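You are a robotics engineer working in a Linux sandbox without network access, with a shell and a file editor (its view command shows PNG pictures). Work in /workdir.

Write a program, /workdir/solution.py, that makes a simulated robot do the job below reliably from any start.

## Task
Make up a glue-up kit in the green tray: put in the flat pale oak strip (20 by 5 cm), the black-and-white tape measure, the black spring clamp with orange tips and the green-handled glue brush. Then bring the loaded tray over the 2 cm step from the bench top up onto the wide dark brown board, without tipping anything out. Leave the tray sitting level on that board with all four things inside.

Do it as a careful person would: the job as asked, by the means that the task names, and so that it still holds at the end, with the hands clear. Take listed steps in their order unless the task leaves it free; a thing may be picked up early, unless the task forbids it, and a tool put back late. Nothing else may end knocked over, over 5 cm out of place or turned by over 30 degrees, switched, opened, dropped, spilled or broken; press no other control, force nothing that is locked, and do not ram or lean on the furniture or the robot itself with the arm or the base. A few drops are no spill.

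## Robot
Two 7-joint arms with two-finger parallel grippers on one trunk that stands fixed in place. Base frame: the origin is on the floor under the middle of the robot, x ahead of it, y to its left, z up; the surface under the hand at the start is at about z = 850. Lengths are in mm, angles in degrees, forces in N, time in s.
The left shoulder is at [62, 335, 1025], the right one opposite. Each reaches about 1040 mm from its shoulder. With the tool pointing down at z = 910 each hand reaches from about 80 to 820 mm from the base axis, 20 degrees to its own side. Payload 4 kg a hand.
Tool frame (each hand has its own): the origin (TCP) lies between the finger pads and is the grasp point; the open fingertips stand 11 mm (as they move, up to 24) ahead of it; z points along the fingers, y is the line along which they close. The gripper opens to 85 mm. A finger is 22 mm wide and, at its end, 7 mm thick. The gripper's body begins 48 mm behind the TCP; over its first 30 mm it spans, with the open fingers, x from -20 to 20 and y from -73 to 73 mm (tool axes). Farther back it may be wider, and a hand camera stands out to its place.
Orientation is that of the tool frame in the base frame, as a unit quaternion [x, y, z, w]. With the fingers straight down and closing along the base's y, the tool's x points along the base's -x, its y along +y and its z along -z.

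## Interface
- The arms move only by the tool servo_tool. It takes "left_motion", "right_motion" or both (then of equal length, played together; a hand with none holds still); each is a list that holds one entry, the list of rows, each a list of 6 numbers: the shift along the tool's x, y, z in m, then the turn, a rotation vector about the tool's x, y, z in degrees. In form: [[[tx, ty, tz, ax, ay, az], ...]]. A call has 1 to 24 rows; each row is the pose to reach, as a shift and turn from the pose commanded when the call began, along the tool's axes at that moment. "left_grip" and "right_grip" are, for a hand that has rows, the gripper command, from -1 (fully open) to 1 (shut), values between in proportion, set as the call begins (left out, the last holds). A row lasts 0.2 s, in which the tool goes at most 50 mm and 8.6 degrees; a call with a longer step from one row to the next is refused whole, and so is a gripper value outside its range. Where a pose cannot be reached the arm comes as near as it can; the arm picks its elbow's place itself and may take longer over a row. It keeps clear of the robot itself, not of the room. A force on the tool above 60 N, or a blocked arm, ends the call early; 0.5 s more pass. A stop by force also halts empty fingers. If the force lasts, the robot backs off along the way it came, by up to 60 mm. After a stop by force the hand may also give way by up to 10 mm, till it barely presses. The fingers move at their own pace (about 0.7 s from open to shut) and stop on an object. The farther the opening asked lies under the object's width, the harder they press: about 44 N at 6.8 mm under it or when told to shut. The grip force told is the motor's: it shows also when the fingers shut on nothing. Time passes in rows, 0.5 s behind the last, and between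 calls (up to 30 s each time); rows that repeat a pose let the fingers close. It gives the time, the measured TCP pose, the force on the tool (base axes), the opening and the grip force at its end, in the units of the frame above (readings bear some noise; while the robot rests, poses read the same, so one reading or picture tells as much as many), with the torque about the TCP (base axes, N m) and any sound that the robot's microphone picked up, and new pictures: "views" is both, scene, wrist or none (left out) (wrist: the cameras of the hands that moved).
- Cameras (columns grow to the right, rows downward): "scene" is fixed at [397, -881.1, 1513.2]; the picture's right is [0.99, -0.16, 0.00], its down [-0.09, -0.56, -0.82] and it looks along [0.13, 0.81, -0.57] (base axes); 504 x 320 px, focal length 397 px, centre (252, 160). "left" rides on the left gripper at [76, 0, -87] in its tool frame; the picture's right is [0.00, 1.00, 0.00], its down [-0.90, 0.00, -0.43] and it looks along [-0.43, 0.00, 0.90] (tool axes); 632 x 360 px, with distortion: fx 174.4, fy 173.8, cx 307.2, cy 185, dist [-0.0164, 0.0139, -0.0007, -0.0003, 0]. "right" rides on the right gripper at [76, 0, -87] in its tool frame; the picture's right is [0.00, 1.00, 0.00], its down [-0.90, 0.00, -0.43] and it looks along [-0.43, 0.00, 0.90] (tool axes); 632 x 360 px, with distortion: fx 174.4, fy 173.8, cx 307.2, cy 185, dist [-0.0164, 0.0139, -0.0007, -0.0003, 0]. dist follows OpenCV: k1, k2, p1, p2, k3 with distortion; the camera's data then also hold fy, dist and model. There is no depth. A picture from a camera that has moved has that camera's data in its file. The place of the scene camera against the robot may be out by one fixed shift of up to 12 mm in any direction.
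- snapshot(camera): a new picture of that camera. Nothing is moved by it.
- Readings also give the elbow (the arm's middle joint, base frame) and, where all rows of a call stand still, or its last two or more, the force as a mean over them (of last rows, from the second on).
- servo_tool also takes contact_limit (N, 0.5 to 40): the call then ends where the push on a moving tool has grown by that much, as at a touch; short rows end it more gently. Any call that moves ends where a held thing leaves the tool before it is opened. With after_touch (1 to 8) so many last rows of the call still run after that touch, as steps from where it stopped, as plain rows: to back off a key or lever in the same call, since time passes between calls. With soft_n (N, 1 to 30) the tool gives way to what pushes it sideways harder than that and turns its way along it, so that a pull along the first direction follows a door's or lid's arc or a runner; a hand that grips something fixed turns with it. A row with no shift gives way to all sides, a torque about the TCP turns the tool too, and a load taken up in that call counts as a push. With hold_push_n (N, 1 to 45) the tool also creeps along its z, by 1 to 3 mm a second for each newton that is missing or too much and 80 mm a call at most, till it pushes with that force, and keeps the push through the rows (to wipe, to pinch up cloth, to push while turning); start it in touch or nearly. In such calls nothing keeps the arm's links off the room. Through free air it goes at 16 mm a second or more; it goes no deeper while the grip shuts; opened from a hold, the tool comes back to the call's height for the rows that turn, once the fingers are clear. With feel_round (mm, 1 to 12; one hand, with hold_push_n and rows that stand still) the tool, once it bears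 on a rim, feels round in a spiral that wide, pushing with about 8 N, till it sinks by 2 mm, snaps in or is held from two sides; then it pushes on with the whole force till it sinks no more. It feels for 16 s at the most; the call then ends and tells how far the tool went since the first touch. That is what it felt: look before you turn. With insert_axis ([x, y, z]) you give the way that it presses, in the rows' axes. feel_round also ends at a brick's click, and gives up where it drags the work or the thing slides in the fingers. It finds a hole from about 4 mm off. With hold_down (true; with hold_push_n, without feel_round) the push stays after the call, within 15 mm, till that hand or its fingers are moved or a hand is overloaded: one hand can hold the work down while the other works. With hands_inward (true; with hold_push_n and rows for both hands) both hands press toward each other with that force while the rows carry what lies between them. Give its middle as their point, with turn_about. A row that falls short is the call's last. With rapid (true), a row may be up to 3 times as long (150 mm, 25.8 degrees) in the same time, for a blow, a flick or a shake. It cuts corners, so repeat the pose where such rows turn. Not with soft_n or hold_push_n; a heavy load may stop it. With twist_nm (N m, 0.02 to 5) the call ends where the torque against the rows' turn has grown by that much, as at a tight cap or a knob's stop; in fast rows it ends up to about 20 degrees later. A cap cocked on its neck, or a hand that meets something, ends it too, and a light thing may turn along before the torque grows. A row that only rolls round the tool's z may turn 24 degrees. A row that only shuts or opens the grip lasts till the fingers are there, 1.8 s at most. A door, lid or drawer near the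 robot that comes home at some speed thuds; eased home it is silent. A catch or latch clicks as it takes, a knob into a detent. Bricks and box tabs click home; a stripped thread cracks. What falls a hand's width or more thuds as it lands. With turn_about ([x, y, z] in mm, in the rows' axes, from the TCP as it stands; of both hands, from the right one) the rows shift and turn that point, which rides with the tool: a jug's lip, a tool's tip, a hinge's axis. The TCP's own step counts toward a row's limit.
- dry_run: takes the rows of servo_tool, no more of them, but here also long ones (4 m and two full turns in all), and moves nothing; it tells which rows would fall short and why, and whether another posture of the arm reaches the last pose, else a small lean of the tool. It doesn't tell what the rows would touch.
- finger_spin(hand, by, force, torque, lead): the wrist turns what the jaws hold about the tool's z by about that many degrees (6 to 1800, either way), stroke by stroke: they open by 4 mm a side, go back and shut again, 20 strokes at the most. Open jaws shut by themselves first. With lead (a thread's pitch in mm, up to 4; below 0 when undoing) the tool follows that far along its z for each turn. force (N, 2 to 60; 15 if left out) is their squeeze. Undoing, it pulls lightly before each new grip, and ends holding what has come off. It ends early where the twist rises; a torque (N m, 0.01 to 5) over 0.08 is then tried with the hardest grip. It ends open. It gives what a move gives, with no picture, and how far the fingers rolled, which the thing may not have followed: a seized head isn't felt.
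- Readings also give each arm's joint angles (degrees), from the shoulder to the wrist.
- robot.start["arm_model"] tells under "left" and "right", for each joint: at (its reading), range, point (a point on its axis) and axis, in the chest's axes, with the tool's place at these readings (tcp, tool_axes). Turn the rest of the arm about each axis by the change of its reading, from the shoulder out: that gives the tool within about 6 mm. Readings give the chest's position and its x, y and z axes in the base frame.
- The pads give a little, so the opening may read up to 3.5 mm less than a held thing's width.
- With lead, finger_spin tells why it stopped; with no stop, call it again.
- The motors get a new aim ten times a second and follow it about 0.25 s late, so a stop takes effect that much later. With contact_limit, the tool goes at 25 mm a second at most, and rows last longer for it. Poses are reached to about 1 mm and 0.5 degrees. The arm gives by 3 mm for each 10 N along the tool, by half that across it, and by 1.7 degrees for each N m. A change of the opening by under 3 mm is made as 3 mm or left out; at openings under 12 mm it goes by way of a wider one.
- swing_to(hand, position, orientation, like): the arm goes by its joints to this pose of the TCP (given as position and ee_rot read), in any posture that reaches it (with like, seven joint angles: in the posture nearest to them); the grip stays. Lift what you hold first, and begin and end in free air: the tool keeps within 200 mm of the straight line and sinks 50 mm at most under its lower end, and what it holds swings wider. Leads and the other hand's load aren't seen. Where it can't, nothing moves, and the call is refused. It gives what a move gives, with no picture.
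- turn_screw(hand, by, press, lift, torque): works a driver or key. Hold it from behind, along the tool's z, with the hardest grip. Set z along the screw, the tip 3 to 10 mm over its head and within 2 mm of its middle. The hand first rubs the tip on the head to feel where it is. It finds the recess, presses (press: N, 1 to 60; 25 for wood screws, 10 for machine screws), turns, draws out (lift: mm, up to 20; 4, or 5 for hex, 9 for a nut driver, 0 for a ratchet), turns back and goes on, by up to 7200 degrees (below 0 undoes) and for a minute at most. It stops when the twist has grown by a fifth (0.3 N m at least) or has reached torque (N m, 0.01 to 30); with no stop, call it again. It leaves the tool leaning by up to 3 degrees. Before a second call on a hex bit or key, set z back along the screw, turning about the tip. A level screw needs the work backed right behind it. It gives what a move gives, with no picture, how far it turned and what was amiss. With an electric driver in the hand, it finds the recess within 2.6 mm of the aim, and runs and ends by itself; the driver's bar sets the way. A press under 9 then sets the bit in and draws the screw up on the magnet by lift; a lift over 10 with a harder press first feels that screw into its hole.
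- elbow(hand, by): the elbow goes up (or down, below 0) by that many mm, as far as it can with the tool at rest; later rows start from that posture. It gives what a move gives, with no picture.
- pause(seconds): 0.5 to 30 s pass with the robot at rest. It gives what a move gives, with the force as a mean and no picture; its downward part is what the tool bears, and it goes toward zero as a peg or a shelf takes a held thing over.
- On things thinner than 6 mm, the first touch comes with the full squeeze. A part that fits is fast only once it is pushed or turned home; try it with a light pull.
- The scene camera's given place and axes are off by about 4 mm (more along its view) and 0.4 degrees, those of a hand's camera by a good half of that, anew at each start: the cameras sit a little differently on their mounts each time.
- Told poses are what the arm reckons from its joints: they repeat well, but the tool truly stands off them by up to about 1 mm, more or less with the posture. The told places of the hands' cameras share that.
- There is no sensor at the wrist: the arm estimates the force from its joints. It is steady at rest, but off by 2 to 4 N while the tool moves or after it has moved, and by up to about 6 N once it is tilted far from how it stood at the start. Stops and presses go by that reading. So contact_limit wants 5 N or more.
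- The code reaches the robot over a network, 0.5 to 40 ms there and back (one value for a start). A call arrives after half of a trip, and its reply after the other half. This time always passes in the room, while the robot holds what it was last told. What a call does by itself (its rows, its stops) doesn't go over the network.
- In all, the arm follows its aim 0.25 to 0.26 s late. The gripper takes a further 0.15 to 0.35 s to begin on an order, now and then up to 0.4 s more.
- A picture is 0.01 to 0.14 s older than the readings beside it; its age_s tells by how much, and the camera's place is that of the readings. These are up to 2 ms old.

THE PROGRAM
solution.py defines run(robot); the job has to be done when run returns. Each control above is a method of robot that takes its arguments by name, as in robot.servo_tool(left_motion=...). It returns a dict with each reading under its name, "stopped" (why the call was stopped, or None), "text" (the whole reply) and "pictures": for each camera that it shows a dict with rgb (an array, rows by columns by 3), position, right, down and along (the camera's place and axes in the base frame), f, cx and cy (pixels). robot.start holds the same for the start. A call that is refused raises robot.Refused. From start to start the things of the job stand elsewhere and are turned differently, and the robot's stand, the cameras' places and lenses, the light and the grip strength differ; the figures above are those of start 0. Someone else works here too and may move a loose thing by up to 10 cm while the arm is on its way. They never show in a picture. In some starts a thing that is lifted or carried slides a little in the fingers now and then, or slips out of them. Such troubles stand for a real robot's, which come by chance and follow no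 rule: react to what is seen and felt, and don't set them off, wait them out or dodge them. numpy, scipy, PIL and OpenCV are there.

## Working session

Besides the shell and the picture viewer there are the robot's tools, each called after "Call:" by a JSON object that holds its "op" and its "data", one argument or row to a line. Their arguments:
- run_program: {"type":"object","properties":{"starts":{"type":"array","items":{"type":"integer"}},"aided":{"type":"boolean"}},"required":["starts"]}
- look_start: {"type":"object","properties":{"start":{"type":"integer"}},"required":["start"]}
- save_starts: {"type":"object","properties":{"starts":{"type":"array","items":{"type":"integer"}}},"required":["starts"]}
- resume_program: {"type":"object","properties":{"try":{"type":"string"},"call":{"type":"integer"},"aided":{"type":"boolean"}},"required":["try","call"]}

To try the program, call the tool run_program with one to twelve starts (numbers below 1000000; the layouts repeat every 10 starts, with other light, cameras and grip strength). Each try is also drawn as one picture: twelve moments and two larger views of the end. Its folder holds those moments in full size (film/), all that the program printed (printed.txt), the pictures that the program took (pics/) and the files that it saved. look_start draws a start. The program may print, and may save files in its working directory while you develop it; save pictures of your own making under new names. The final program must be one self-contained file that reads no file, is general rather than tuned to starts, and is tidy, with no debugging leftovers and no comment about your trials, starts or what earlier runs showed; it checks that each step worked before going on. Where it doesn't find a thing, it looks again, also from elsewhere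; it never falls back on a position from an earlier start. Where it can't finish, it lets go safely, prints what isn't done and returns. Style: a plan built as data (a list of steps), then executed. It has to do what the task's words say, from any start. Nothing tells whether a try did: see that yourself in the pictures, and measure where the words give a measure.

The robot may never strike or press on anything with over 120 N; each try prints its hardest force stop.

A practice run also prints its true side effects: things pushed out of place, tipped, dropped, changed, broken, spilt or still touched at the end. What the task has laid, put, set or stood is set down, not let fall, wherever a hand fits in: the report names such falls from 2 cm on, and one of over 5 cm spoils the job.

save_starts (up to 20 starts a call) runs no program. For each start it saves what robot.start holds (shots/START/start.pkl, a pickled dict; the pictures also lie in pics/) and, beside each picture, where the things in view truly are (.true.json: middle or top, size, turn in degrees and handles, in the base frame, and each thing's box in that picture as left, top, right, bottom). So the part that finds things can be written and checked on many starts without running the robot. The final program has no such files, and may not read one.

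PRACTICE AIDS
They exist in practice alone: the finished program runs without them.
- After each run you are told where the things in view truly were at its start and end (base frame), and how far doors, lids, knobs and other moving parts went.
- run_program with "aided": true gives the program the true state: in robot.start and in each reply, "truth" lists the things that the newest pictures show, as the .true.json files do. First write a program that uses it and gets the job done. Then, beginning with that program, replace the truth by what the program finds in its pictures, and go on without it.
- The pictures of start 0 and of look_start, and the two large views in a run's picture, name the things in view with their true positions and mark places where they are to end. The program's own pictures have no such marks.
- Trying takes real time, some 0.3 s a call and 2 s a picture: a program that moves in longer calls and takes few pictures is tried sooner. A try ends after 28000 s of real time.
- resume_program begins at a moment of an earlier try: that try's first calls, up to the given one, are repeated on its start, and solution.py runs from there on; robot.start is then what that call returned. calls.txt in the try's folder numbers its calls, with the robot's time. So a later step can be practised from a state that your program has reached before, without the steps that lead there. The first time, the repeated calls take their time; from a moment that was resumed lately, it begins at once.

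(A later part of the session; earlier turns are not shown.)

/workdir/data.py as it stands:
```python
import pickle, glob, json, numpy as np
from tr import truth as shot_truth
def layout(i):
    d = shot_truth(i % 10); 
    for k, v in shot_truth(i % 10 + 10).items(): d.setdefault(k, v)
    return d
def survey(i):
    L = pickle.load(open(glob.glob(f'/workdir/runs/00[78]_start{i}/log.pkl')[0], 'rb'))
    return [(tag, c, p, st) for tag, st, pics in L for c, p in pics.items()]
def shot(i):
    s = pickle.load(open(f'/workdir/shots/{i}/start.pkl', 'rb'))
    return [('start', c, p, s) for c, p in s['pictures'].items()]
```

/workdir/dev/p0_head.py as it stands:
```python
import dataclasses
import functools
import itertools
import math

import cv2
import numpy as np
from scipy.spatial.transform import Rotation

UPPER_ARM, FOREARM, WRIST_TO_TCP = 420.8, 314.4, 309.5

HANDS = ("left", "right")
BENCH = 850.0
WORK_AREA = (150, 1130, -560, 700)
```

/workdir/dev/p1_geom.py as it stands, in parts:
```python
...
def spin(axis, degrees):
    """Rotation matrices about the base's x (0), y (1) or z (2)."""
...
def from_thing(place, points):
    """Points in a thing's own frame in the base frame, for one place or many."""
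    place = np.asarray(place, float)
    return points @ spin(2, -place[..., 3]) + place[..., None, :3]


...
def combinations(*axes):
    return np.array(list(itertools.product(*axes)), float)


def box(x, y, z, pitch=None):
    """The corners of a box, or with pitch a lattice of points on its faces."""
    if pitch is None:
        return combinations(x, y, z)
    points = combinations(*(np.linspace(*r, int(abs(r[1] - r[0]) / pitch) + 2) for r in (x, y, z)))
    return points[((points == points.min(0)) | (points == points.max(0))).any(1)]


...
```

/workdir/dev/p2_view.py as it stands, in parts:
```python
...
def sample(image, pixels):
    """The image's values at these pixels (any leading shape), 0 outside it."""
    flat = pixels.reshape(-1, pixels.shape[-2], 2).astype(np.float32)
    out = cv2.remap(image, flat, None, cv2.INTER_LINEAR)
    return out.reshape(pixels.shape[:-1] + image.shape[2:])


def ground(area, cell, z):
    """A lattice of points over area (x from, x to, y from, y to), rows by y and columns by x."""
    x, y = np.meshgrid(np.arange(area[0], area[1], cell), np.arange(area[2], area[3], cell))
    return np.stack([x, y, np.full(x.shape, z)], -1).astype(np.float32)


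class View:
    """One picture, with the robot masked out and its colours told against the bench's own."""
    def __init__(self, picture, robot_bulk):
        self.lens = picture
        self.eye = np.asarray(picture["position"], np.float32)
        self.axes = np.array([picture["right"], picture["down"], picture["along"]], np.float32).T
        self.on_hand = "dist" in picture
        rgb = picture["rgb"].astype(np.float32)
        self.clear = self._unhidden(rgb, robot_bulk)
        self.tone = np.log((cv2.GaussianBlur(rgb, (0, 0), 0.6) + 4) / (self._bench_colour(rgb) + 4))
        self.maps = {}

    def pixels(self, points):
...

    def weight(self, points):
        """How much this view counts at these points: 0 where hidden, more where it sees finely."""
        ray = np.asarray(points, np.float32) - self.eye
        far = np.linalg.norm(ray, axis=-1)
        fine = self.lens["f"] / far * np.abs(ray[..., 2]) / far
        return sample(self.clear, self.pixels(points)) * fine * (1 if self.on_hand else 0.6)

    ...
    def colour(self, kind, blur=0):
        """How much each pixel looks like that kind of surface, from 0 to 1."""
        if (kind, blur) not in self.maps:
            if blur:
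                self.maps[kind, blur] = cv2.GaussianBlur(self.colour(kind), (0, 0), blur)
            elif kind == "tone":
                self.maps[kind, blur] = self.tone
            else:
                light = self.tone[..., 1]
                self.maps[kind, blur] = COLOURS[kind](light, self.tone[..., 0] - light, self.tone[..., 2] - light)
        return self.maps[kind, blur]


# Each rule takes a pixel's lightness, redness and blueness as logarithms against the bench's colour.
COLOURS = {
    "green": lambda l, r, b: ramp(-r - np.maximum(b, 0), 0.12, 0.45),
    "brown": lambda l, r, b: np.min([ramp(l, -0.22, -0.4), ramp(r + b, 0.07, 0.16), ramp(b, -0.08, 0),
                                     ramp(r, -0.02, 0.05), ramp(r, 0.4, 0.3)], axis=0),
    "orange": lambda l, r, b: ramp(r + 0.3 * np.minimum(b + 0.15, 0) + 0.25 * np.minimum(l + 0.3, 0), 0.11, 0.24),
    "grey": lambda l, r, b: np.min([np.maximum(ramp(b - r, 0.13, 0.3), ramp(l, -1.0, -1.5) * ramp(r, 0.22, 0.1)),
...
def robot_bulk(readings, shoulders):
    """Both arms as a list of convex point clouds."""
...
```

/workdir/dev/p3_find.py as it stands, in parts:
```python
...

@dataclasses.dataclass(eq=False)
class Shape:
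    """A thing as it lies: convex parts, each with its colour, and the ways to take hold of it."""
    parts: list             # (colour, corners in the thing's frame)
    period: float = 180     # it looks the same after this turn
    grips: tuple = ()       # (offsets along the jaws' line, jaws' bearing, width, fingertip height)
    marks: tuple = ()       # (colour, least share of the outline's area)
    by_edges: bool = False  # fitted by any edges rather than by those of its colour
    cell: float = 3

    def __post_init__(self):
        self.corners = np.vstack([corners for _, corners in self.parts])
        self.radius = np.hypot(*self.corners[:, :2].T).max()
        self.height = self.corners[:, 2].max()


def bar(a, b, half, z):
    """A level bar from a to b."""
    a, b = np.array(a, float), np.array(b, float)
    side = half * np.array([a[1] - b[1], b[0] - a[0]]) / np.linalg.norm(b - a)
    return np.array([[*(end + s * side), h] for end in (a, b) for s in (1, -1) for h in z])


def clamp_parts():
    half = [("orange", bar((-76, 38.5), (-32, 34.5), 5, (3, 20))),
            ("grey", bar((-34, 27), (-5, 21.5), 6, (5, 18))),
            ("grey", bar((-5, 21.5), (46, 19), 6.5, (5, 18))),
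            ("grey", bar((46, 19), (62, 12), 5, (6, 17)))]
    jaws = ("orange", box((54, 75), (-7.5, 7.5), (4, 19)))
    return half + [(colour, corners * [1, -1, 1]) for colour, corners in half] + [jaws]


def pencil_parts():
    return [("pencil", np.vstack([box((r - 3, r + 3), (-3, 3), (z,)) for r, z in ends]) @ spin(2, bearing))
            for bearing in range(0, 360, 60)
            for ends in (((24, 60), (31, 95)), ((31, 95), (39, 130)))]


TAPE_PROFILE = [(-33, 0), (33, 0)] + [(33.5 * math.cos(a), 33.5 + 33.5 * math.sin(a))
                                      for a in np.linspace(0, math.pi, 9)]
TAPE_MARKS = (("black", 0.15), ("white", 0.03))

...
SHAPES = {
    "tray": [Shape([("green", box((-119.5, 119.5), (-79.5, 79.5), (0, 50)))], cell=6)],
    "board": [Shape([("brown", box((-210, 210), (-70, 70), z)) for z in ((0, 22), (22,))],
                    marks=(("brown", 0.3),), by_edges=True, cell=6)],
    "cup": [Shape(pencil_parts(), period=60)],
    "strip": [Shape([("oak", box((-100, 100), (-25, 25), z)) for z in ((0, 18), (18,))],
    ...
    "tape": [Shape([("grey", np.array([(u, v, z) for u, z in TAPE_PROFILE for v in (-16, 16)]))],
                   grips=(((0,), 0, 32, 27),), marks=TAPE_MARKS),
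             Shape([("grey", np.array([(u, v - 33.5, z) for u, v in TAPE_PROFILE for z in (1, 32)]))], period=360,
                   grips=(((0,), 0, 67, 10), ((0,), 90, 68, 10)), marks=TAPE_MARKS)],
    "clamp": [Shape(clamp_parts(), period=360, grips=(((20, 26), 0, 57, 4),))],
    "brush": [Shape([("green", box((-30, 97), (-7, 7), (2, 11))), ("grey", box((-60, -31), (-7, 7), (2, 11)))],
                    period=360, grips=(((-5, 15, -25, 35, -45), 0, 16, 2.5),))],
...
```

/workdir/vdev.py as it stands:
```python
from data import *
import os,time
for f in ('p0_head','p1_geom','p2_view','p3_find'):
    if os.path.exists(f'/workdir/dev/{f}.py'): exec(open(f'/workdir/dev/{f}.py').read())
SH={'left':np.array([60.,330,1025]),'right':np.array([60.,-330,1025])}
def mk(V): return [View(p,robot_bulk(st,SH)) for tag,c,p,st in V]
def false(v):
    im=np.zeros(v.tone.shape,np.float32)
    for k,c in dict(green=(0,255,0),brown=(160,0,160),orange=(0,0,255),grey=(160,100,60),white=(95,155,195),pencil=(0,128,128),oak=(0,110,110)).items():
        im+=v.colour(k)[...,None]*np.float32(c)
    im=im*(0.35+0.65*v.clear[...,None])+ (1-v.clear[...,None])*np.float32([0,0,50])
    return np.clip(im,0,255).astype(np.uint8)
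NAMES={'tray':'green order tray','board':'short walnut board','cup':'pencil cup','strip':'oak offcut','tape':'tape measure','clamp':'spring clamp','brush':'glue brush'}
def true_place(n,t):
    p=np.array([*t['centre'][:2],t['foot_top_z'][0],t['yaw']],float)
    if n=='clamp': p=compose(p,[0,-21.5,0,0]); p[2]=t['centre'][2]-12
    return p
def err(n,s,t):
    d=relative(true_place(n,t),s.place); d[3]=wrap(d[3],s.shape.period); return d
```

View /workdir/v/a.png

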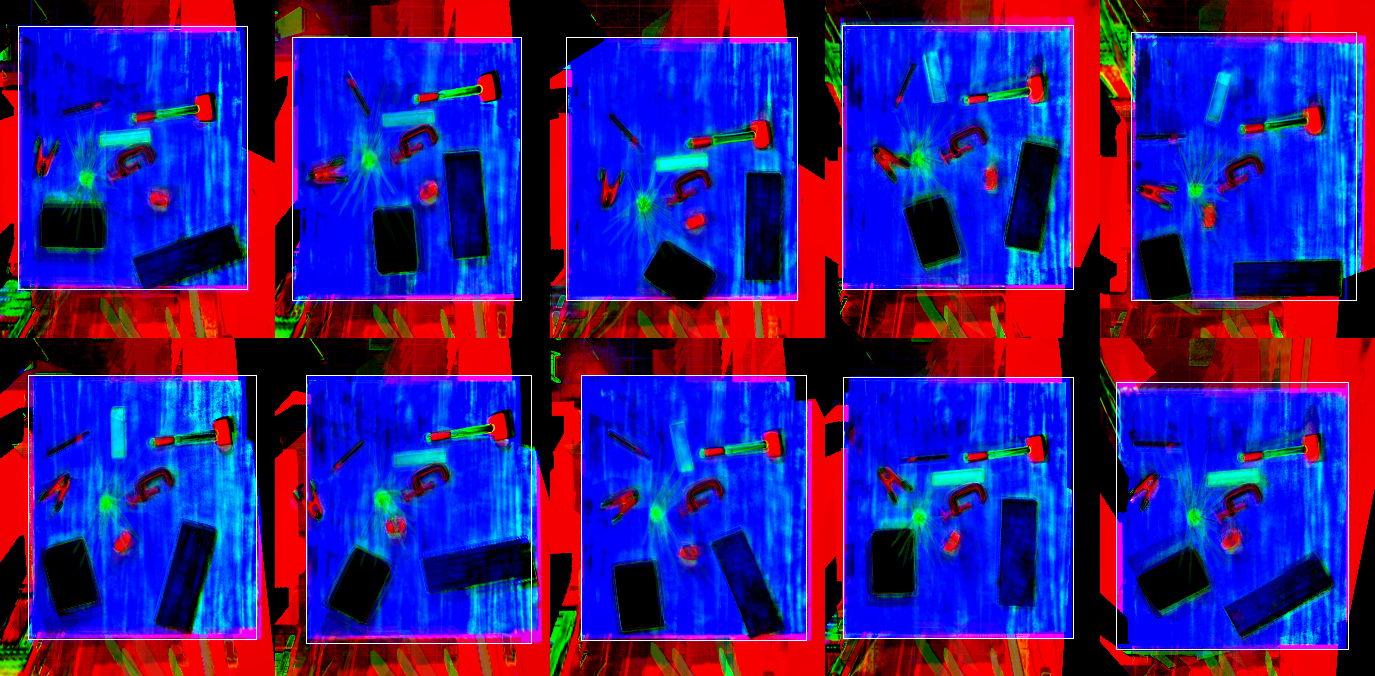

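```bash
cd /workdir; sed -i 's/^WORK_AREA = .*/WORK_AREA = (100, 1250, -650, 800)/' dev/p0_head.py; python3 - <<'EOF'
s=open('dev/p2_view.py').read()
s=s.replace('''            elif kind == "tone":
                self.maps[kind, blur] = self.tone
            else:
                light = self.tone[..., 1]
                self.maps[kind, blur] = COLOURS[kind](light, self.tone[..., 0] - light, self.tone[..., 2] - light)
''','''            else:
                red, light, blue = np.moveaxis(self.tone, -1, 0)
                self.maps[kind, blur] = COLOURS[kind](light, red - light, blue - light)
''')
s=s.replace('''COLOURS = {
''','''COLOURS = {
    "any": lambda l, r, b: np.stack([l, r, 1.5 * b], -1),
''')
open('dev/p2_view.py','w').write(s)
s=open('dev/p3_find.py').read()
a=s.index('@dataclasses.dataclass\nclass Sighting')
s=s[:a]+'''@dataclasses.dataclass
class Sighting:
    shape: Shape
    place: np.ndarray
    quality: float = 0      # the share of its outline that the pictures bear out
    seen: float = 0         # how many whole outlines were in view


def fused(views, colour, points, process=None):
    """The views' weighted verdict on this colour at a lattice of points."""
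    total = weights = 0
    for view in views:
        weight, image = view.weight(points), sample(view.colour(colour), view.pixels(points))
        if process:
            weight, image = weight[..., None], process(image)
        total, weights = total + weight * image, weights + weight
    return total / (weights + 0.01)


def edges(image):
    """An image's edges as two layers, the cosine and sine of twice their bearing; faint ones count less."""
    dy, dx = np.gradient(np.atleast_3d(cv2.GaussianBlur(np.float32(image), (0, 0), 0.6)), axis=(0, 1))
    xx, yy, xy = (dx * dx).sum(-1), (dy * dy).sum(-1), (dx * dy).sum(-1)
    return np.stack([xx - yy, 2 * xy], -1) / (xx + yy + 0.04 ** 2)[..., None]


def footprint(corners, origin, cell, size):
    mask = np.zeros(size, np.uint8)
    hull = cv2.convexHull(np.round((corners[:, :2] - origin) / cell * 16).astype(np.int32))
    return cv2.fillConvexPoly(mask, hull, 1, shift=4)


def disc(cells):
    return cv2.getStructuringElement(cv2.MORPH_ELLIPSE, (2 * cells + 1, 2 * cells + 1))


def bench_area(views):
    """The bench top's extent: x from, x to, y from, y to."""
    points = ground(WORK_AREA, 5, BENCH)
    top = cv2.morphologyEx(np.uint8(fused(views, "bench", points) > 0.5), cv2.MORPH_OPEN, disc(5))
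    _, labels, stats, _ = cv2.connectedComponentsWithStats(top)
    x, y, _ = points[labels == 1 + stats[1:, cv2.CC_STAT_AREA].argmax()].T
    return np.array([x.min(), x.max(), y.min(), y.max()], float)


def likely_places(shape, views, area, z, count):
    """Slides the shape's plan over the bench, at every turn, and gives the best matches."""
    cell, half = shape.cell, int(shape.radius / shape.cell) + 6
    wide = np.add(area, np.array([-1, 1, -1, 1]) * half * cell)
    layers = {}
    for colour, corners in shape.coloured:
        layers.setdefault((colour, corners[:, 2].mean().round()), []).append(corners)
    maps = {key: fused(views, key[0], ground(wide, cell, z + key[1])) for key in layers}
    if shape.by_edges:
        lines = fused(views, "any", ground(wide, cell, z + shape.height), edges)
    yaws = np.arange(0, shape.period, 4 if shape.by_edges else 6 if shape.radius > 60 else 15)
    scores = []
    for yaw in yaws:
        score = 0
        for key, parts in layers.items():
            inside = np.max([footprint(c @ spin(2, -yaw), -half * cell, cell, (2 * half + 1,) * 2) for c in parts], 0)
            ring = cv2.dilate(inside, disc(4)) - cv2.dilate(inside, disc(1))
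            kernel = np.float32(inside / inside.sum() - 0.8 * ring / ring.sum())
            score = score + cv2.matchTemplate(maps[key], kernel, cv2.TM_CCORR) / len(layers)
        if shape.by_edges:
            kernel = edges(inside / 8)
            score = score + 2 * cv2.matchTemplate(lines, kernel / np.linalg.norm(kernel, axis=-1).sum(), cv2.TM_CCORR)
        scores.append(score)
    best, turn = np.max(scores, 0), np.argmax(scores, 0)
    places = []
    for _ in range(count):
        row, column = np.unravel_index(best.argmax(), best.shape)
        places.append(np.array([area[0] + column * cell, area[2] + row * cell, z, yaws[turn[row, column]]], float))
        if DEBUG: print('   cand', np.round(places[-1]), round(best.max(), 2))
        cv2.circle(best, (int(column), int(row)), 8, -9, -1)
    return places


def outline(view, corners, place):
    """Points of a part's outline in this view (thing's frame), their outward normals and weights."""
    pixels = view.pixels(from_thing(place, corners))
    ring = cv2.convexHull(pixels, returnPoints=False)[:, 0]
    points, normals, lengths = [], [], []
    for a, b in zip(ring, np.roll(ring, -1)):
        edge, length = pixels[b] - pixels[a], np.linalg.norm(corners[b] - corners[a])
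        count = int(min(length / 8, 14)) + 1
        normal = np.array([edge[1], -edge[0]]) / (np.linalg.norm(edge) + 1e-6)
        points.extend(np.linspace(corners[a], corners[b], 2 * count + 1)[1::2])
        normals.extend([normal * np.sign(normal @ (pixels[a] - pixels.mean(0)))] * count)
        lengths.extend([min(length / count, 8)] * count)
    return np.array(points), np.array(normals), np.array(lengths)


def agreement(shape, views, place, trials, blur):
    """For each trial place, the share of the outline that the views bear out; and how much is in view."""
    total, weights, seen = collections.Counter(), collections.Counter(), 0
    for view in views:
        shown = whole = 0
        for colour, corners in shape.coloured:
            points, normals, lengths = outline(view, corners, place)
            weight = lengths * view.weight(from_thing(place, points))
            whole, shown = whole + lengths.sum(), shown + lengths[weight > 0].sum()
            if not weight.any():
                continue
            pixels, across = view.pixels(from_thing(trials, points)), 1.5 * blur * normals
            image = view.colour("any" if shape.by_edges else colour, blur)
            step = sample(image, pixels - across) - sample(image, pixels + across)
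            if shape.by_edges:
                along = across[:, ::-1] * [1, -1]
                drift = np.linalg.norm(sample(image, pixels - along) - sample(image, pixels + along), axis=-1)
                step = np.linalg.norm(step, axis=-1)
                step = (step - drift) / (step + drift + 0.08)
            total[colour] = total[colour] + step @ weight
            weights[colour] += weight.sum()
        seen += shown / whole
    shares = sum((total[colour] / math.sqrt(weights[colour]) for colour in total), np.zeros(len(trials)))
    return shares / (sum(map(math.sqrt, weights.values())) + 1e-6), seen


def fit(shape, views, place, stages=((4, 1.6), (4, 1.6), (1.3, 1.0), (0.5, 1.0))):
    """Moves the shape from a rough place, in ever finer steps, till its outline suits the views."""
    steps = combinations(*[range(-2, 3)] * 2, [0], range(-2, 3)) * [1, 1, 0, 57 / shape.radius]
    for step, blur in stages:
        trials = place + steps * step
        share, seen = agreement(shape, views, place, trials, blur)
        best = np.argmax(share - 1e-4 * np.abs(steps).sum(1))
        place = trials[best]
    return Sighting(shape, place, share[best], seen)


def colour_share(sighting, views, colour):
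    """The share of the thing's area in the pictures that has this colour."""
    total, weights = 0, 1e-6
    corners = from_thing(sighting.place, sighting.shape.corners)
    for view in views:
        inside = footprint(view.pixels(corners), 0, 1, view.clear.shape) * view.clear
        total, weights = total + (inside * view.colour(colour)).sum(), weights + inside.sum()
    return total / weights


def candidates(name, views, area, z=BENCH, count=3):
    """Sightings of the thing with its middle in this area and its underside at z, the best first."""
    close = [view for view in views if view.on_hand]
    found = []
    for shape in SHAPES[name]:
        for place in likely_places(shape, views, area, z, count):
            use = close if agreement(shape, close, place, place[None], 1.0)[1] > 0.5 else views
            turns = [fit(shape, use, place + [0, 0, 0, turn], ((4, 1.6),)) for turn in shape.turns]
            found.append(fit(shape, use, max(turns, key=lambda s: s.quality).place))
    return sorted(found, key=lambda s: -s.quality)
DEBUG = False
'''
s=s.replace('''    cell: float = 3

    def __post_init__(self):
''','''    cell: float = 3         # the pitch of the search for it
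    turns: tuple = (0,)     # further turns to try where its plan tells little

    def __post_init__(self):
        self.coloured = [part for part in self.parts if part[0]]
''')
s=s.replace("grips=(((0,), 0, 32, 27),), marks=TAPE_MARKS)","grips=(((0,), 0, 32, 27),), marks=TAPE_MARKS, turns=range(0, 180, 30))")
s=s.replace("((0,), 90, 68, 10)), marks=TAPE_MARKS)","((0,), 90, 68, 10)), marks=TAPE_MARKS, turns=range(0, 360, 40))")
s=s.replace('''("grey", box((-60, -31), (-7, 7), (2, 11)))]''','''("grey", box((-60, -31), (-7, 7), (2, 11))),
                     (None, box((-96, -60), (-8, 8), (0, 12)))]''')
open('dev/p3_find.py','w').write(s)
EOF
sed -i '1i import collections' dev/p0_head.py
cat > t1.py <<'EOF'
from vdev import *
import sys
names=sys.argv[1].split(',') if sys.argv[1]!='all' else NAMES
for i in map(int,sys.argv[2:]):
    V=shot(i) if i<20 else survey(i)[:5] if i<30 else survey(i); vs=mk(V); T=layout(i); out=[]; t0=time.time(); A=bench_area(vs)
    for n in names:
        F=candidates(n,vs,A)
        s=F[0]; e=err(n,s,T[NAMES[n]])
        other=[f for f in F if np.hypot(*(f.place-s.place)[:2])>30]
        bad=np.hypot(e[0],e[1])>5 or abs(e[3])>(8 if n in('tape','cup') else 2.5) or s.shape is not SHAPES[n][0]
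        m=lambda s:''.join(f' {colour_share(s,vs,c):.2f}' for c,_ in s.shape.marks) if len(names)<4 else ''
        out.append(f"{n} {s.quality:.2f}{m(s)}/"+(f"{other[0].quality:.2f}{m(other[0])}" if other else '')+(f" !{SHAPES[n].index(s.shape)}({e[0]:.0f},{e[1]:.0f},{e[3]:.0f} s{s.seen:.1f})" if bad else ''))
    print(i,' | '.join(out),f'{time.time()-t0:.0f}s',flush=True)
EOF
python3 t1.py all 30 31 32 33 34 > a.txt & python3 t1.py all 35 36 37 38 39 > b.txt; wait; cat a.txt b.txt
```

```text
30 tray 0.54/0.23 | board 0.55/0.22 | cup 0.28/0.09 | strip 0.48/ | tape 0.41/0.29 | clamp 0.37/ | brush 0.50/0.10 3s
31 tray 0.62/ | board 0.64/0.31 | cup 0.37/0.10 | strip 0.49/ | tape 0.30/0.27 !0(393,196,-24 s1.3) | clamp 0.29/0.10 | brush 0.55/0.37 3s
32 tray 0.62/0.11 | board 0.61/0.39 | cup 0.38/0.11 | strip 0.51/ | tape 0.47/0.29 | clamp 0.39/0.16 | brush 0.60/0.40 3s
33 tray 0.53/0.25 | board 0.49/0.23 !0(-5,3,1 s2.0) | cup 0.36/0.05 | strip 0.48/0.11 | tape 0.49/0.31 | clamp 0.31/ | brush 0.56/0.15 3s
34 tray 0.60/0.24 | board 0.62/0.23 | cup 0.37/0.10 | strip 0.48/0.36 | tape 0.41/0.25 | clamp 0.29/0.09 | brush 0.57/0.48 3s
35 tray 0.54/0.25 | board 0.60/0.34 | cup 0.32/0.09 | strip 0.46/ | tape 0.38/0.34 !0(-227,548,34 s1.1) | clamp 0.22/0.11 | brush 0.37/0.10 3s
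36 tray 0.65/ | board 0.62/0.16 | cup 0.35/0.06 | strip 0.50/0.39 | tape 0.36/0.33 !0(606,138,87 s1.0) | clamp 0.34/0.11 | brush 0.65/0.46 3s
37 tray 0.58/0.24 | board 0.58/0.24 | cup 0.17/ | strip 0.43/0.39 !0(-686,290,78 s1.7) | tape 0.24/0.23 !1(270,491,-51 s1.4) | clamp 0.25/0.10 | brush 0.35/0.03 3s
38 tray 0.62/ | board 0.60/0.29 | cup 0.32/0.12 | strip 0.47/ | tape 0.44/0.25 | clamp 0.40/0.10 | brush 0.54/0.37 3s
39 tray 0.57/0.19 | board 0.59/ | cup 0.31/0.14 | strip 0.46/ | tape 0.42/0.33 !0(306,-447,59 s1.0) | clamp 0.28/0.15 | brush 0.48/0.44 3s
```

```bash
cd /workdir; cat > t2.py <<'EOF'
from vdev import *
import sys
def crop(v,p,s,size=120,extra=None,draw=True):
    c=v.pixels(from_thing(s.place,s.shape.corners)); m=c.mean(0); r=max(np.abs(c-m).max()*1.4,15)
    k=size/(2*r); M=np.float32([[k,0,size/2-k*m[0]],[0,k,size/2-k*m[1]]])
    im=cv2.warpAffine(np.ascontiguousarray(p['rgb'][:,:,::-1]) if extra is None else extra,M,(size,size),flags=cv2.INTER_CUBIC)
    for col,corners in s.shape.parts if draw else []:
        q=v.pixels(from_thing(s.place,corners))@M[:,:2].T+M[:,2]
        cv2.polylines(im,[cv2.convexHull(q.astype(np.int32))],True,(0,0,255),1)
    return im
if __name__=='__main__':
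  rows=[]; n=sys.argv[1]
  for i in map(int,sys.argv[2:]):
    V=survey(i); vs=mk(V); T=layout(i)
    s=Sighting(SHAPES[n][0],true_place(n,T[NAMES[n]]),0,0); s.place[2]=850
    print(i,[(c,round(float(colour_share(s,vs,c)),2)) for c,_ in s.shape.marks],[np.round(agreement(s.shape,[v],s.place,s.place[None],1.0)[0][0],2).item() for v in vs])
    DEBUG=True
    import vdev; vdev.DEBUG=True
    likely_places(s.shape,vs,bench_area(vs),850,4); print('   true',s.place)
    rows.append(np.hstack([crop(v,x[2],s,draw=False) for v,x in zip(vs[1:],V[1:])]+[crop(v,x[2],s,extra=false(v)) for v,x in zip(vs[1:],V[1:])]))
  cv2.imwrite('v/h.png',np.vstack(rows))
EOF
python3 t2.py tape 31 35 36 37 39; cp v/h.png v/a.png; python3 t2.py strip 37 34 31; python3 -c "
import cv2,numpy as np; cv2.imwrite('v/a.png',np.vstack([cv2.imread('v/a.png'),cv2.imread('v/h.png')]))"
```

```text
31 [('black', 0.36), ('white', 0.24)] [0.38, 0.61, 0.53, 0.39, 0.49, 0.55, 0.45, 0.38]
   cand [935. 363. 850.  15.] 0.68
   cand [929. 423. 850.  15.] 0.65
   cand [1001.  582.  850.    0.] 0.6
   cand [950. 384. 850.  90.] 0.57
   true [711. -17. 850.  33.]
35 [('black', 0.38), ('white', 0.2)] [0.4, 0.5, 0.29, 0.27, 0.38, 0.4, 0.0, 0.39]
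   cand [218. -71. 850.  90.] 0.69
   cand [1139. -218.  850.   90.] 0.68
   cand [1139. -245.  850.   90.] 0.67
   cand [221. -95. 850.  90.] 0.67
   true [ 588.  -70.  850. -127.]
36 [('black', 0.33), ('white', 0.19)] [0.18, 0.52, 0.45, 0.39, 0.42, 0.51, 0.25, 0.18]
   cand [972. 418. 850.  15.] 0.73
   cand [1152.  169.  850.  105.] 0.65
   cand [1158.  145.  850.  105.] 0.63
   cand [999. 583. 850.   0.] 0.6
   true [582.  -3. 850.   4.]
37 [('black', 0.26), ('white', 0.15)] [0.42, 0.41, 0.16, 0.22, 0.26, 0.35, 0.42, 0.42]
   cand [1137.  473.  850.   90.] 0.64
   cand [969. 356. 850.  15.] 0.62
   cand [978. 299. 850.   0.] 0.57
   cand [750. 299. 850.   0.] 0.56
   true [ 654. -110.  850.   -7.]
39 [('black', 0.38), ('white', 0.2)] [0.32, 0.43, 0.56, 0.34, 0.37, 0.39, 0.56, 0.3]
   cand [1092. -273.  850.   90.] 0.67
   cand [1092. -246.  850.   90.] 0.63
   cand [1002. -483.  850.    0.] 0.6
   cand [1092. -300.  850.   90.] 0.6
   true [624. -62. 850.  30.]
37 [('oak', 0.62)] [0.34, 0.37, 0.35, 0.32, 0.35, 0.28, 0.47, 0.34]
   cand [627. 314. 850. 104.] 1.25
   cand [ 483. -415.  850.    0.] 1.13
   cand [1110. -340.  850.   92.] 1.09
   cand [ 453. -415.  850.    0.] 1.08
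   true [630. 316. 850. 102.]
34 [('oak', 0.57)] [0.36, 0.41, 0.43, 0.4, 0.52, 0.55, 0.56, 0.37]
   cand [573. 363. 850.  76.] 1.39
   cand [1122. -240.  850.   92.] 1.21
   cand [1128.  486.  850.   88.] 1.15
   cand [579. 387. 850.  76.] 1.12
   true [ 572.  360.  850. -105.]
31 [('oak', 0.69)] [0.38, 0.31, 0.48, 0.52, 0.51, 0.44, 0.48, 0.38]
   cand [629. 276. 850.   4.] 1.58
   cand [653. 279. 850.   4.] 1.3
   cand [605. 273. 850.   4.] 1.16
   cand [677. 282. 850.   4.] 1.06
   true [630. 277. 850.   5.]
```

View /workdir/v/a.png

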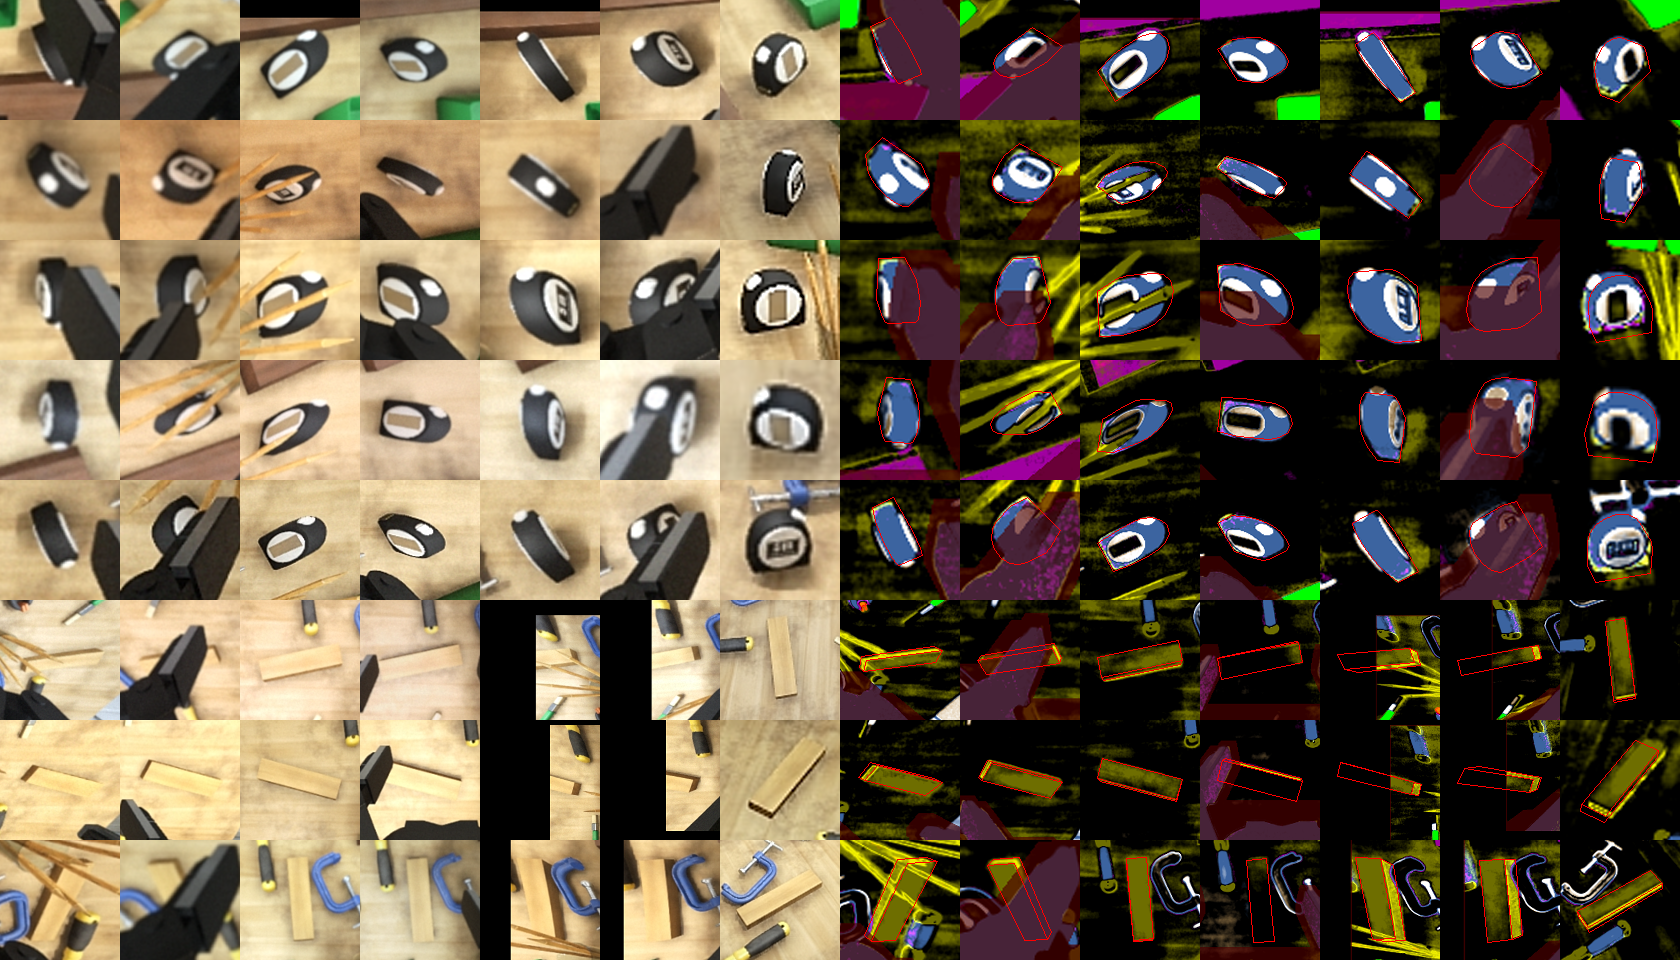

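```bash
cd /workdir; python3 - <<'EOF'
s=open('dev/p2_view.py').read()
s=s.replace('''        self.maps = {}
''','''        self.on_bench = self.clear
        self.maps = {}

    def confine(self, area):
        """Leaves out what lies beyond the bench, for all but the vivid colours."""
        pixels = self.pixels(ground(np.add(area, [14, -10, 14, -10]), 4, BENCH)).reshape(-1, 2)
        inside = cv2.fillConvexPoly(np.zeros_like(self.clear), cv2.convexHull(pixels.astype(np.int32)), 1)
        self.on_bench = self.clear * inside
        return self

    def mask(self, kind):
        return self.clear if kind in ("green", "orange", "pencil") else self.on_bench
''')
s=s.replace('def weight(self, points):','def weight(self, kind, points):').replace('return sample(self.clear, self.pixels(points)) * fine','return sample(self.mask(kind), self.pixels(points)) * fine')
s=s.replace('''        pixels = self.pixels(ground(np.add(area, [14, -10, 14, -10]), 4, BENCH)).reshape(-1, 2)
''','''        points = ground(np.add(area, [14, -10, 14, -10]), 4, BENCH).reshape(-1, 3)
        pixels = self.pixels(points[(points - self.eye) @ self.axes[:, 2] > 15])
''')
open('dev/p2_view.py','w').write(s)
s=open('dev/p3_find.py').read()
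s=s.replace('view.weight(points), sample','view.weight(colour, points), sample').replace('view.weight(from_thing(place, points))','view.weight(colour, from_thing(place, points))')
s=s.replace('''    x, y, _ = points[labels == 1 + stats[1:, cv2.CC_STAT_AREA].argmax()].T
    return np.array([x.min(), x.max(), y.min(), y.max()], float)
''','''    top = labels == 1 + stats[1:, cv2.CC_STAT_AREA].argmax()
    x, y = (line[share > 0.2 * share.max()]
            for line, share in ((points[0, :, 0], top.sum(0)), (points[:, 0, 1], top.sum(1))))
    return np.array([x[0], x[-1], y[0], y[-1]], float)
''')
s=s.replace('''    if shape.by_edges:
        lines =''','''    marks = [fused(views, colour, ground(wide, cell, z + shape.height / 2)) / share for colour, share in shape.marks]
    if shape.by_edges:
        lines =''')
s=s.replace('''        scores.append(score)
''','''        for mark in marks:
            score = score * np.minimum(cv2.matchTemplate(mark, np.float32(inside / inside.sum()), cv2.TM_CCORR), 1)
        scores.append(score)
''')
s=s.replace('TAPE_MARKS = (("black", 0.15), ("white", 0.03))','TAPE_MARKS = (("black", 0.2), ("white", 0.08))')
s=s.replace('view.clear.shape) * view.clear','view.clear.shape) * view.mask(colour)')
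open('dev/p3_find.py','w').write(s)
s=open('vdev.py').read()
s=s.replace("def mk(V): return [View(p,robot_bulk(st,SH)) for tag,c,p,st in V]","""def mk(V):
    vs=[View(p,robot_bulk(st,SH)) for tag,c,p,st in V]; A=bench_area(vs)
    for v in vs: v.confine(A); v.area=A
    return vs""")
open('vdev.py','w').write(s)
EOF
sed -i 's/A=bench_area(vs)$/A=vs[0].area/' t1.py
python3 t1.py all 30 31 32 33 34 20 21 22 23 24 > a.txt & python3 t1.py all 35 36 37 38 39 25 26 27 28 29 > b.txt; wait; cat a.txt b.txt;  python3 t1.py tape,strip,board 0 1 2 3 4 5 6 7 8 9 > a.txt & python3 t1.py tape,strip,board 10 11 12 13 14 15 16 17 18 19 > b.txt; wait; cat a.txt b.txt
```

```text
30 tray 0.53/0.23 | board 0.56/0.22 | cup 0.28/0.09 | strip 0.48/ | tape 0.41/ | clamp 0.37/ | brush 0.50/0.09 3s
31 tray 0.62/ | board 0.64/0.31 | cup 0.37/0.10 | strip 0.49/ | tape 0.50/0.15 | clamp 0.29/0.10 | brush 0.55/0.37 3s
32 tray 0.62/0.11 | board 0.61/0.30 | cup 0.38/0.11 | strip 0.51/ | tape 0.47/ | clamp 0.39/ | brush 0.60/0.13 3s
33 tray 0.53/0.25 | board 0.49/0.23 !0(-4,4,1 s2.0) | cup 0.36/0.05 | strip 0.48/ | tape 0.49/ | clamp 0.31/ | brush 0.56/0.13 3s
34 tray 0.60/0.12 | board 0.62/0.35 | cup 0.37/0.10 | strip 0.49/ | tape 0.41/0.21 | clamp 0.29/0.09 | brush 0.57/0.49 3s
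20 tray 0.63/0.29 | board 0.51/0.23 | cup 0.37/0.16 | strip 0.40/ | tape 0.44/ | clamp 0.26/0.16 | brush 0.43/0.35 3s
21 tray 0.67/ | board 0.65/0.28 | cup 0.44/0.07 | strip 0.49/ | tape 0.52/ | clamp 0.41/0.17 | brush 0.63/0.39 3s
22 tray 0.65/ | board 0.61/0.35 | cup 0.40/0.15 | strip 0.50/ | tape 0.52/ | clamp 0.34/0.16 | brush 0.62/0.45 2s
23 tray 0.48/ | board 0.59/0.28 | cup 0.42/ | strip 0.53/ | tape 0.51/ | clamp 0.35/0.14 | brush 0.63/0.47 3s
24 tray 0.54/0.27 | board 0.67/0.18 | cup 0.38/0.13 | strip 0.41/0.20 | tape 0.38/ | clamp 0.30/ | brush 0.53/0.42 2s
35 tray 0.54/0.22 | board 0.60/0.36 | cup 0.32/0.10 | strip 0.46/ | tape 0.40/ | clamp 0.23/0.10 | brush 0.37/0.16 3s
36 tray 0.65/ | board 0.62/0.16 | cup 0.35/0.06 | strip 0.50/ | tape 0.47/ | clamp 0.34/0.11 | brush 0.65/0.12 3s
37 tray 0.58/0.23 | board 0.59/0.28 | cup 0.17/ | strip 0.39/0.23 !0(1,5,0 s4.4) | tape 0.37/ | clamp 0.25/0.09 | brush 0.35/0.08 3s
38 tray 0.62/ | board 0.60/0.29 | cup 0.32/0.12 | strip 0.47/ | tape 0.44/ | clamp 0.40/0.10 | brush 0.54/0.37 3s
39 tray 0.57/0.19 | board 0.59/ | cup 0.31/0.14 | strip 0.46/ | tape 0.44/0.18 | clamp 0.28/0.15 | brush 0.48/0.07 3s
25 tray 0.65/0.29 | board 0.67/0.35 | cup 0.29/0.17 | strip 0.49/ | tape 0.48/ | clamp 0.43/0.08 | brush 0.64/0.47 2s
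26 tray 0.66/0.27 | board 0.59/0.22 | cup 0.31/0.17 | strip 0.50/ | tape 0.41/0.35 | clamp 0.34/0.17 | brush 0.63/0.44 3s
27 tray 0.50/ | board 0.61/0.29 | cup 0.35/0.19 | strip 0.48/ | tape 0.50/ | clamp 0.32/0.16 | brush 0.61/0.12 3s
28 tray 0.74/ | board 0.65/0.29 | cup 0.45/ | strip 0.50/ | tape 0.45/ | clamp 0.39/0.09 | brush 0.60/0.43 2s
29 tray 0.57/0.12 | board 0.63/0.30 | cup 0.39/0.16 | strip 0.52/ | tape 0.54/ | clamp 0.35/0.09 | brush 0.65/0.46 2s
0 tape 0.50 0.25 0.20/ !0(-13,-2,-0 s1.6) | strip 0.54 0.81/ | board 0.69 0.87/0.26 0.89 !0(-0,-10,0 s1.4) 1s
1 tape 0.63 0.46 0.19/ | strip 0.50 0.85/ | board 0.64 0.87/0.32 0.86 1s
2 tape 0.51 0.31 0.19/ !0(0,1,-10 s1.5) | strip 0.49 0.75/ !0(-7,2,-1 s1.3) | board 0.63 0.88/0.33 0.66 !0(22,13,0 s1.1) 1s
3 tape 0.46 0.21 0.26/0.20 0.16 0.10 !1(-2,-15,177 s1.6) | strip 0.45 0.66/ !0(-6,5,-1 s1.5) | board 0.66 0.86/0.34 0.79 !0(6,-0,-0 s1.0) 1s
4 tape 0.42 0.33 0.12/0.25 0.36 0.07 | strip 0.47 0.68/0.27 0.41 !0(7,-1,-0 s1.7) | board 0.64 0.81/0.39 0.65 1s
5 tape 0.46 0.34 0.23/ | strip 0.46 0.62/ | board 0.67 0.76/ 1s
6 tape 0.45 0.16 0.13/ !0(2,-7,-7 s1.4) | strip 0.32 0.61/0.21 0.42 !0(6,-8,-4 s0.8) | board 0.65 0.75/ !0(-2,-5,1 s0.8) 1s
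7 tape 0.61 0.36 0.22/ | strip 0.52 0.92/ | board 0.63 0.87/0.22 0.76 !0(13,-5,1 s1.3) 1s
8 tape 0.62 0.58 0.12/ | strip 0.46 0.88/ | board 0.67 0.89/0.22 0.89 1s
9 tape 0.51 0.37 0.15/0.34 0.25 0.03 !0(3,-8,-6 s1.5) | strip 0.50 0.78/ | board 0.69 0.83/0.28 0.81 1s
10 tape 0.45 0.38 0.20/ !0(5,4,6 s1.6) | strip 0.50 0.84/ | board 0.62 0.92/0.26 0.87 !0(6,6,-1 s1.2) 1s
11 tape 0.52 0.29 0.23/ | strip 0.49 0.78/ | board 0.58 0.86/0.28 0.82 !0(-1,-5,0 s1.3) 1s
12 tape 0.55 0.42 0.17/ | strip 0.43 0.71/0.28 0.43 | board 0.62 0.91/0.27 0.77 !0(9,5,0 s1.1) 1s
13 tape 0.52 0.31 0.18/0.10 0.14 0.08 | strip 0.54 0.87/0.27 0.41 | board 0.66 0.94/0.27 0.90 !0(-7,-7,0 s1.0) 1s
14 tape 0.39 0.31 0.12/ | strip 0.48 0.86/ !0(10,-3,0 s1.8) | board 0.61 0.74/0.19 0.73 1s
15 tape 0.54 0.46 0.21/ | strip 0.53 0.78/ | board 0.60 0.74/ !0(12,-1,-0 s1.3) 1s
16 tape 0.37 0.14 0.10/0.22 0.11 0.05 !0(4,7,16 s1.5) | strip 0.36 0.40/0.30 0.66 !0(117,87,8 s0.7) | board 0.64 0.77/0.40 0.65 1s
17 tape 0.62 0.55 0.14/ | strip 0.44 0.81/0.36 0.44 !0(-6,3,-2 s1.4) | board 0.64 0.88/0.31 0.56 1s
18 tape 0.54 0.42 0.16/ | strip 0.52 0.89/ | board 0.67 0.85/0.27 0.82 1s
19 tape 0.44 0.18 0.26/ | strip 0.45 0.66/ | board 0.65 0.73/0.39 0.70 !0(6,-5,-0 s0.5) 1s
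```

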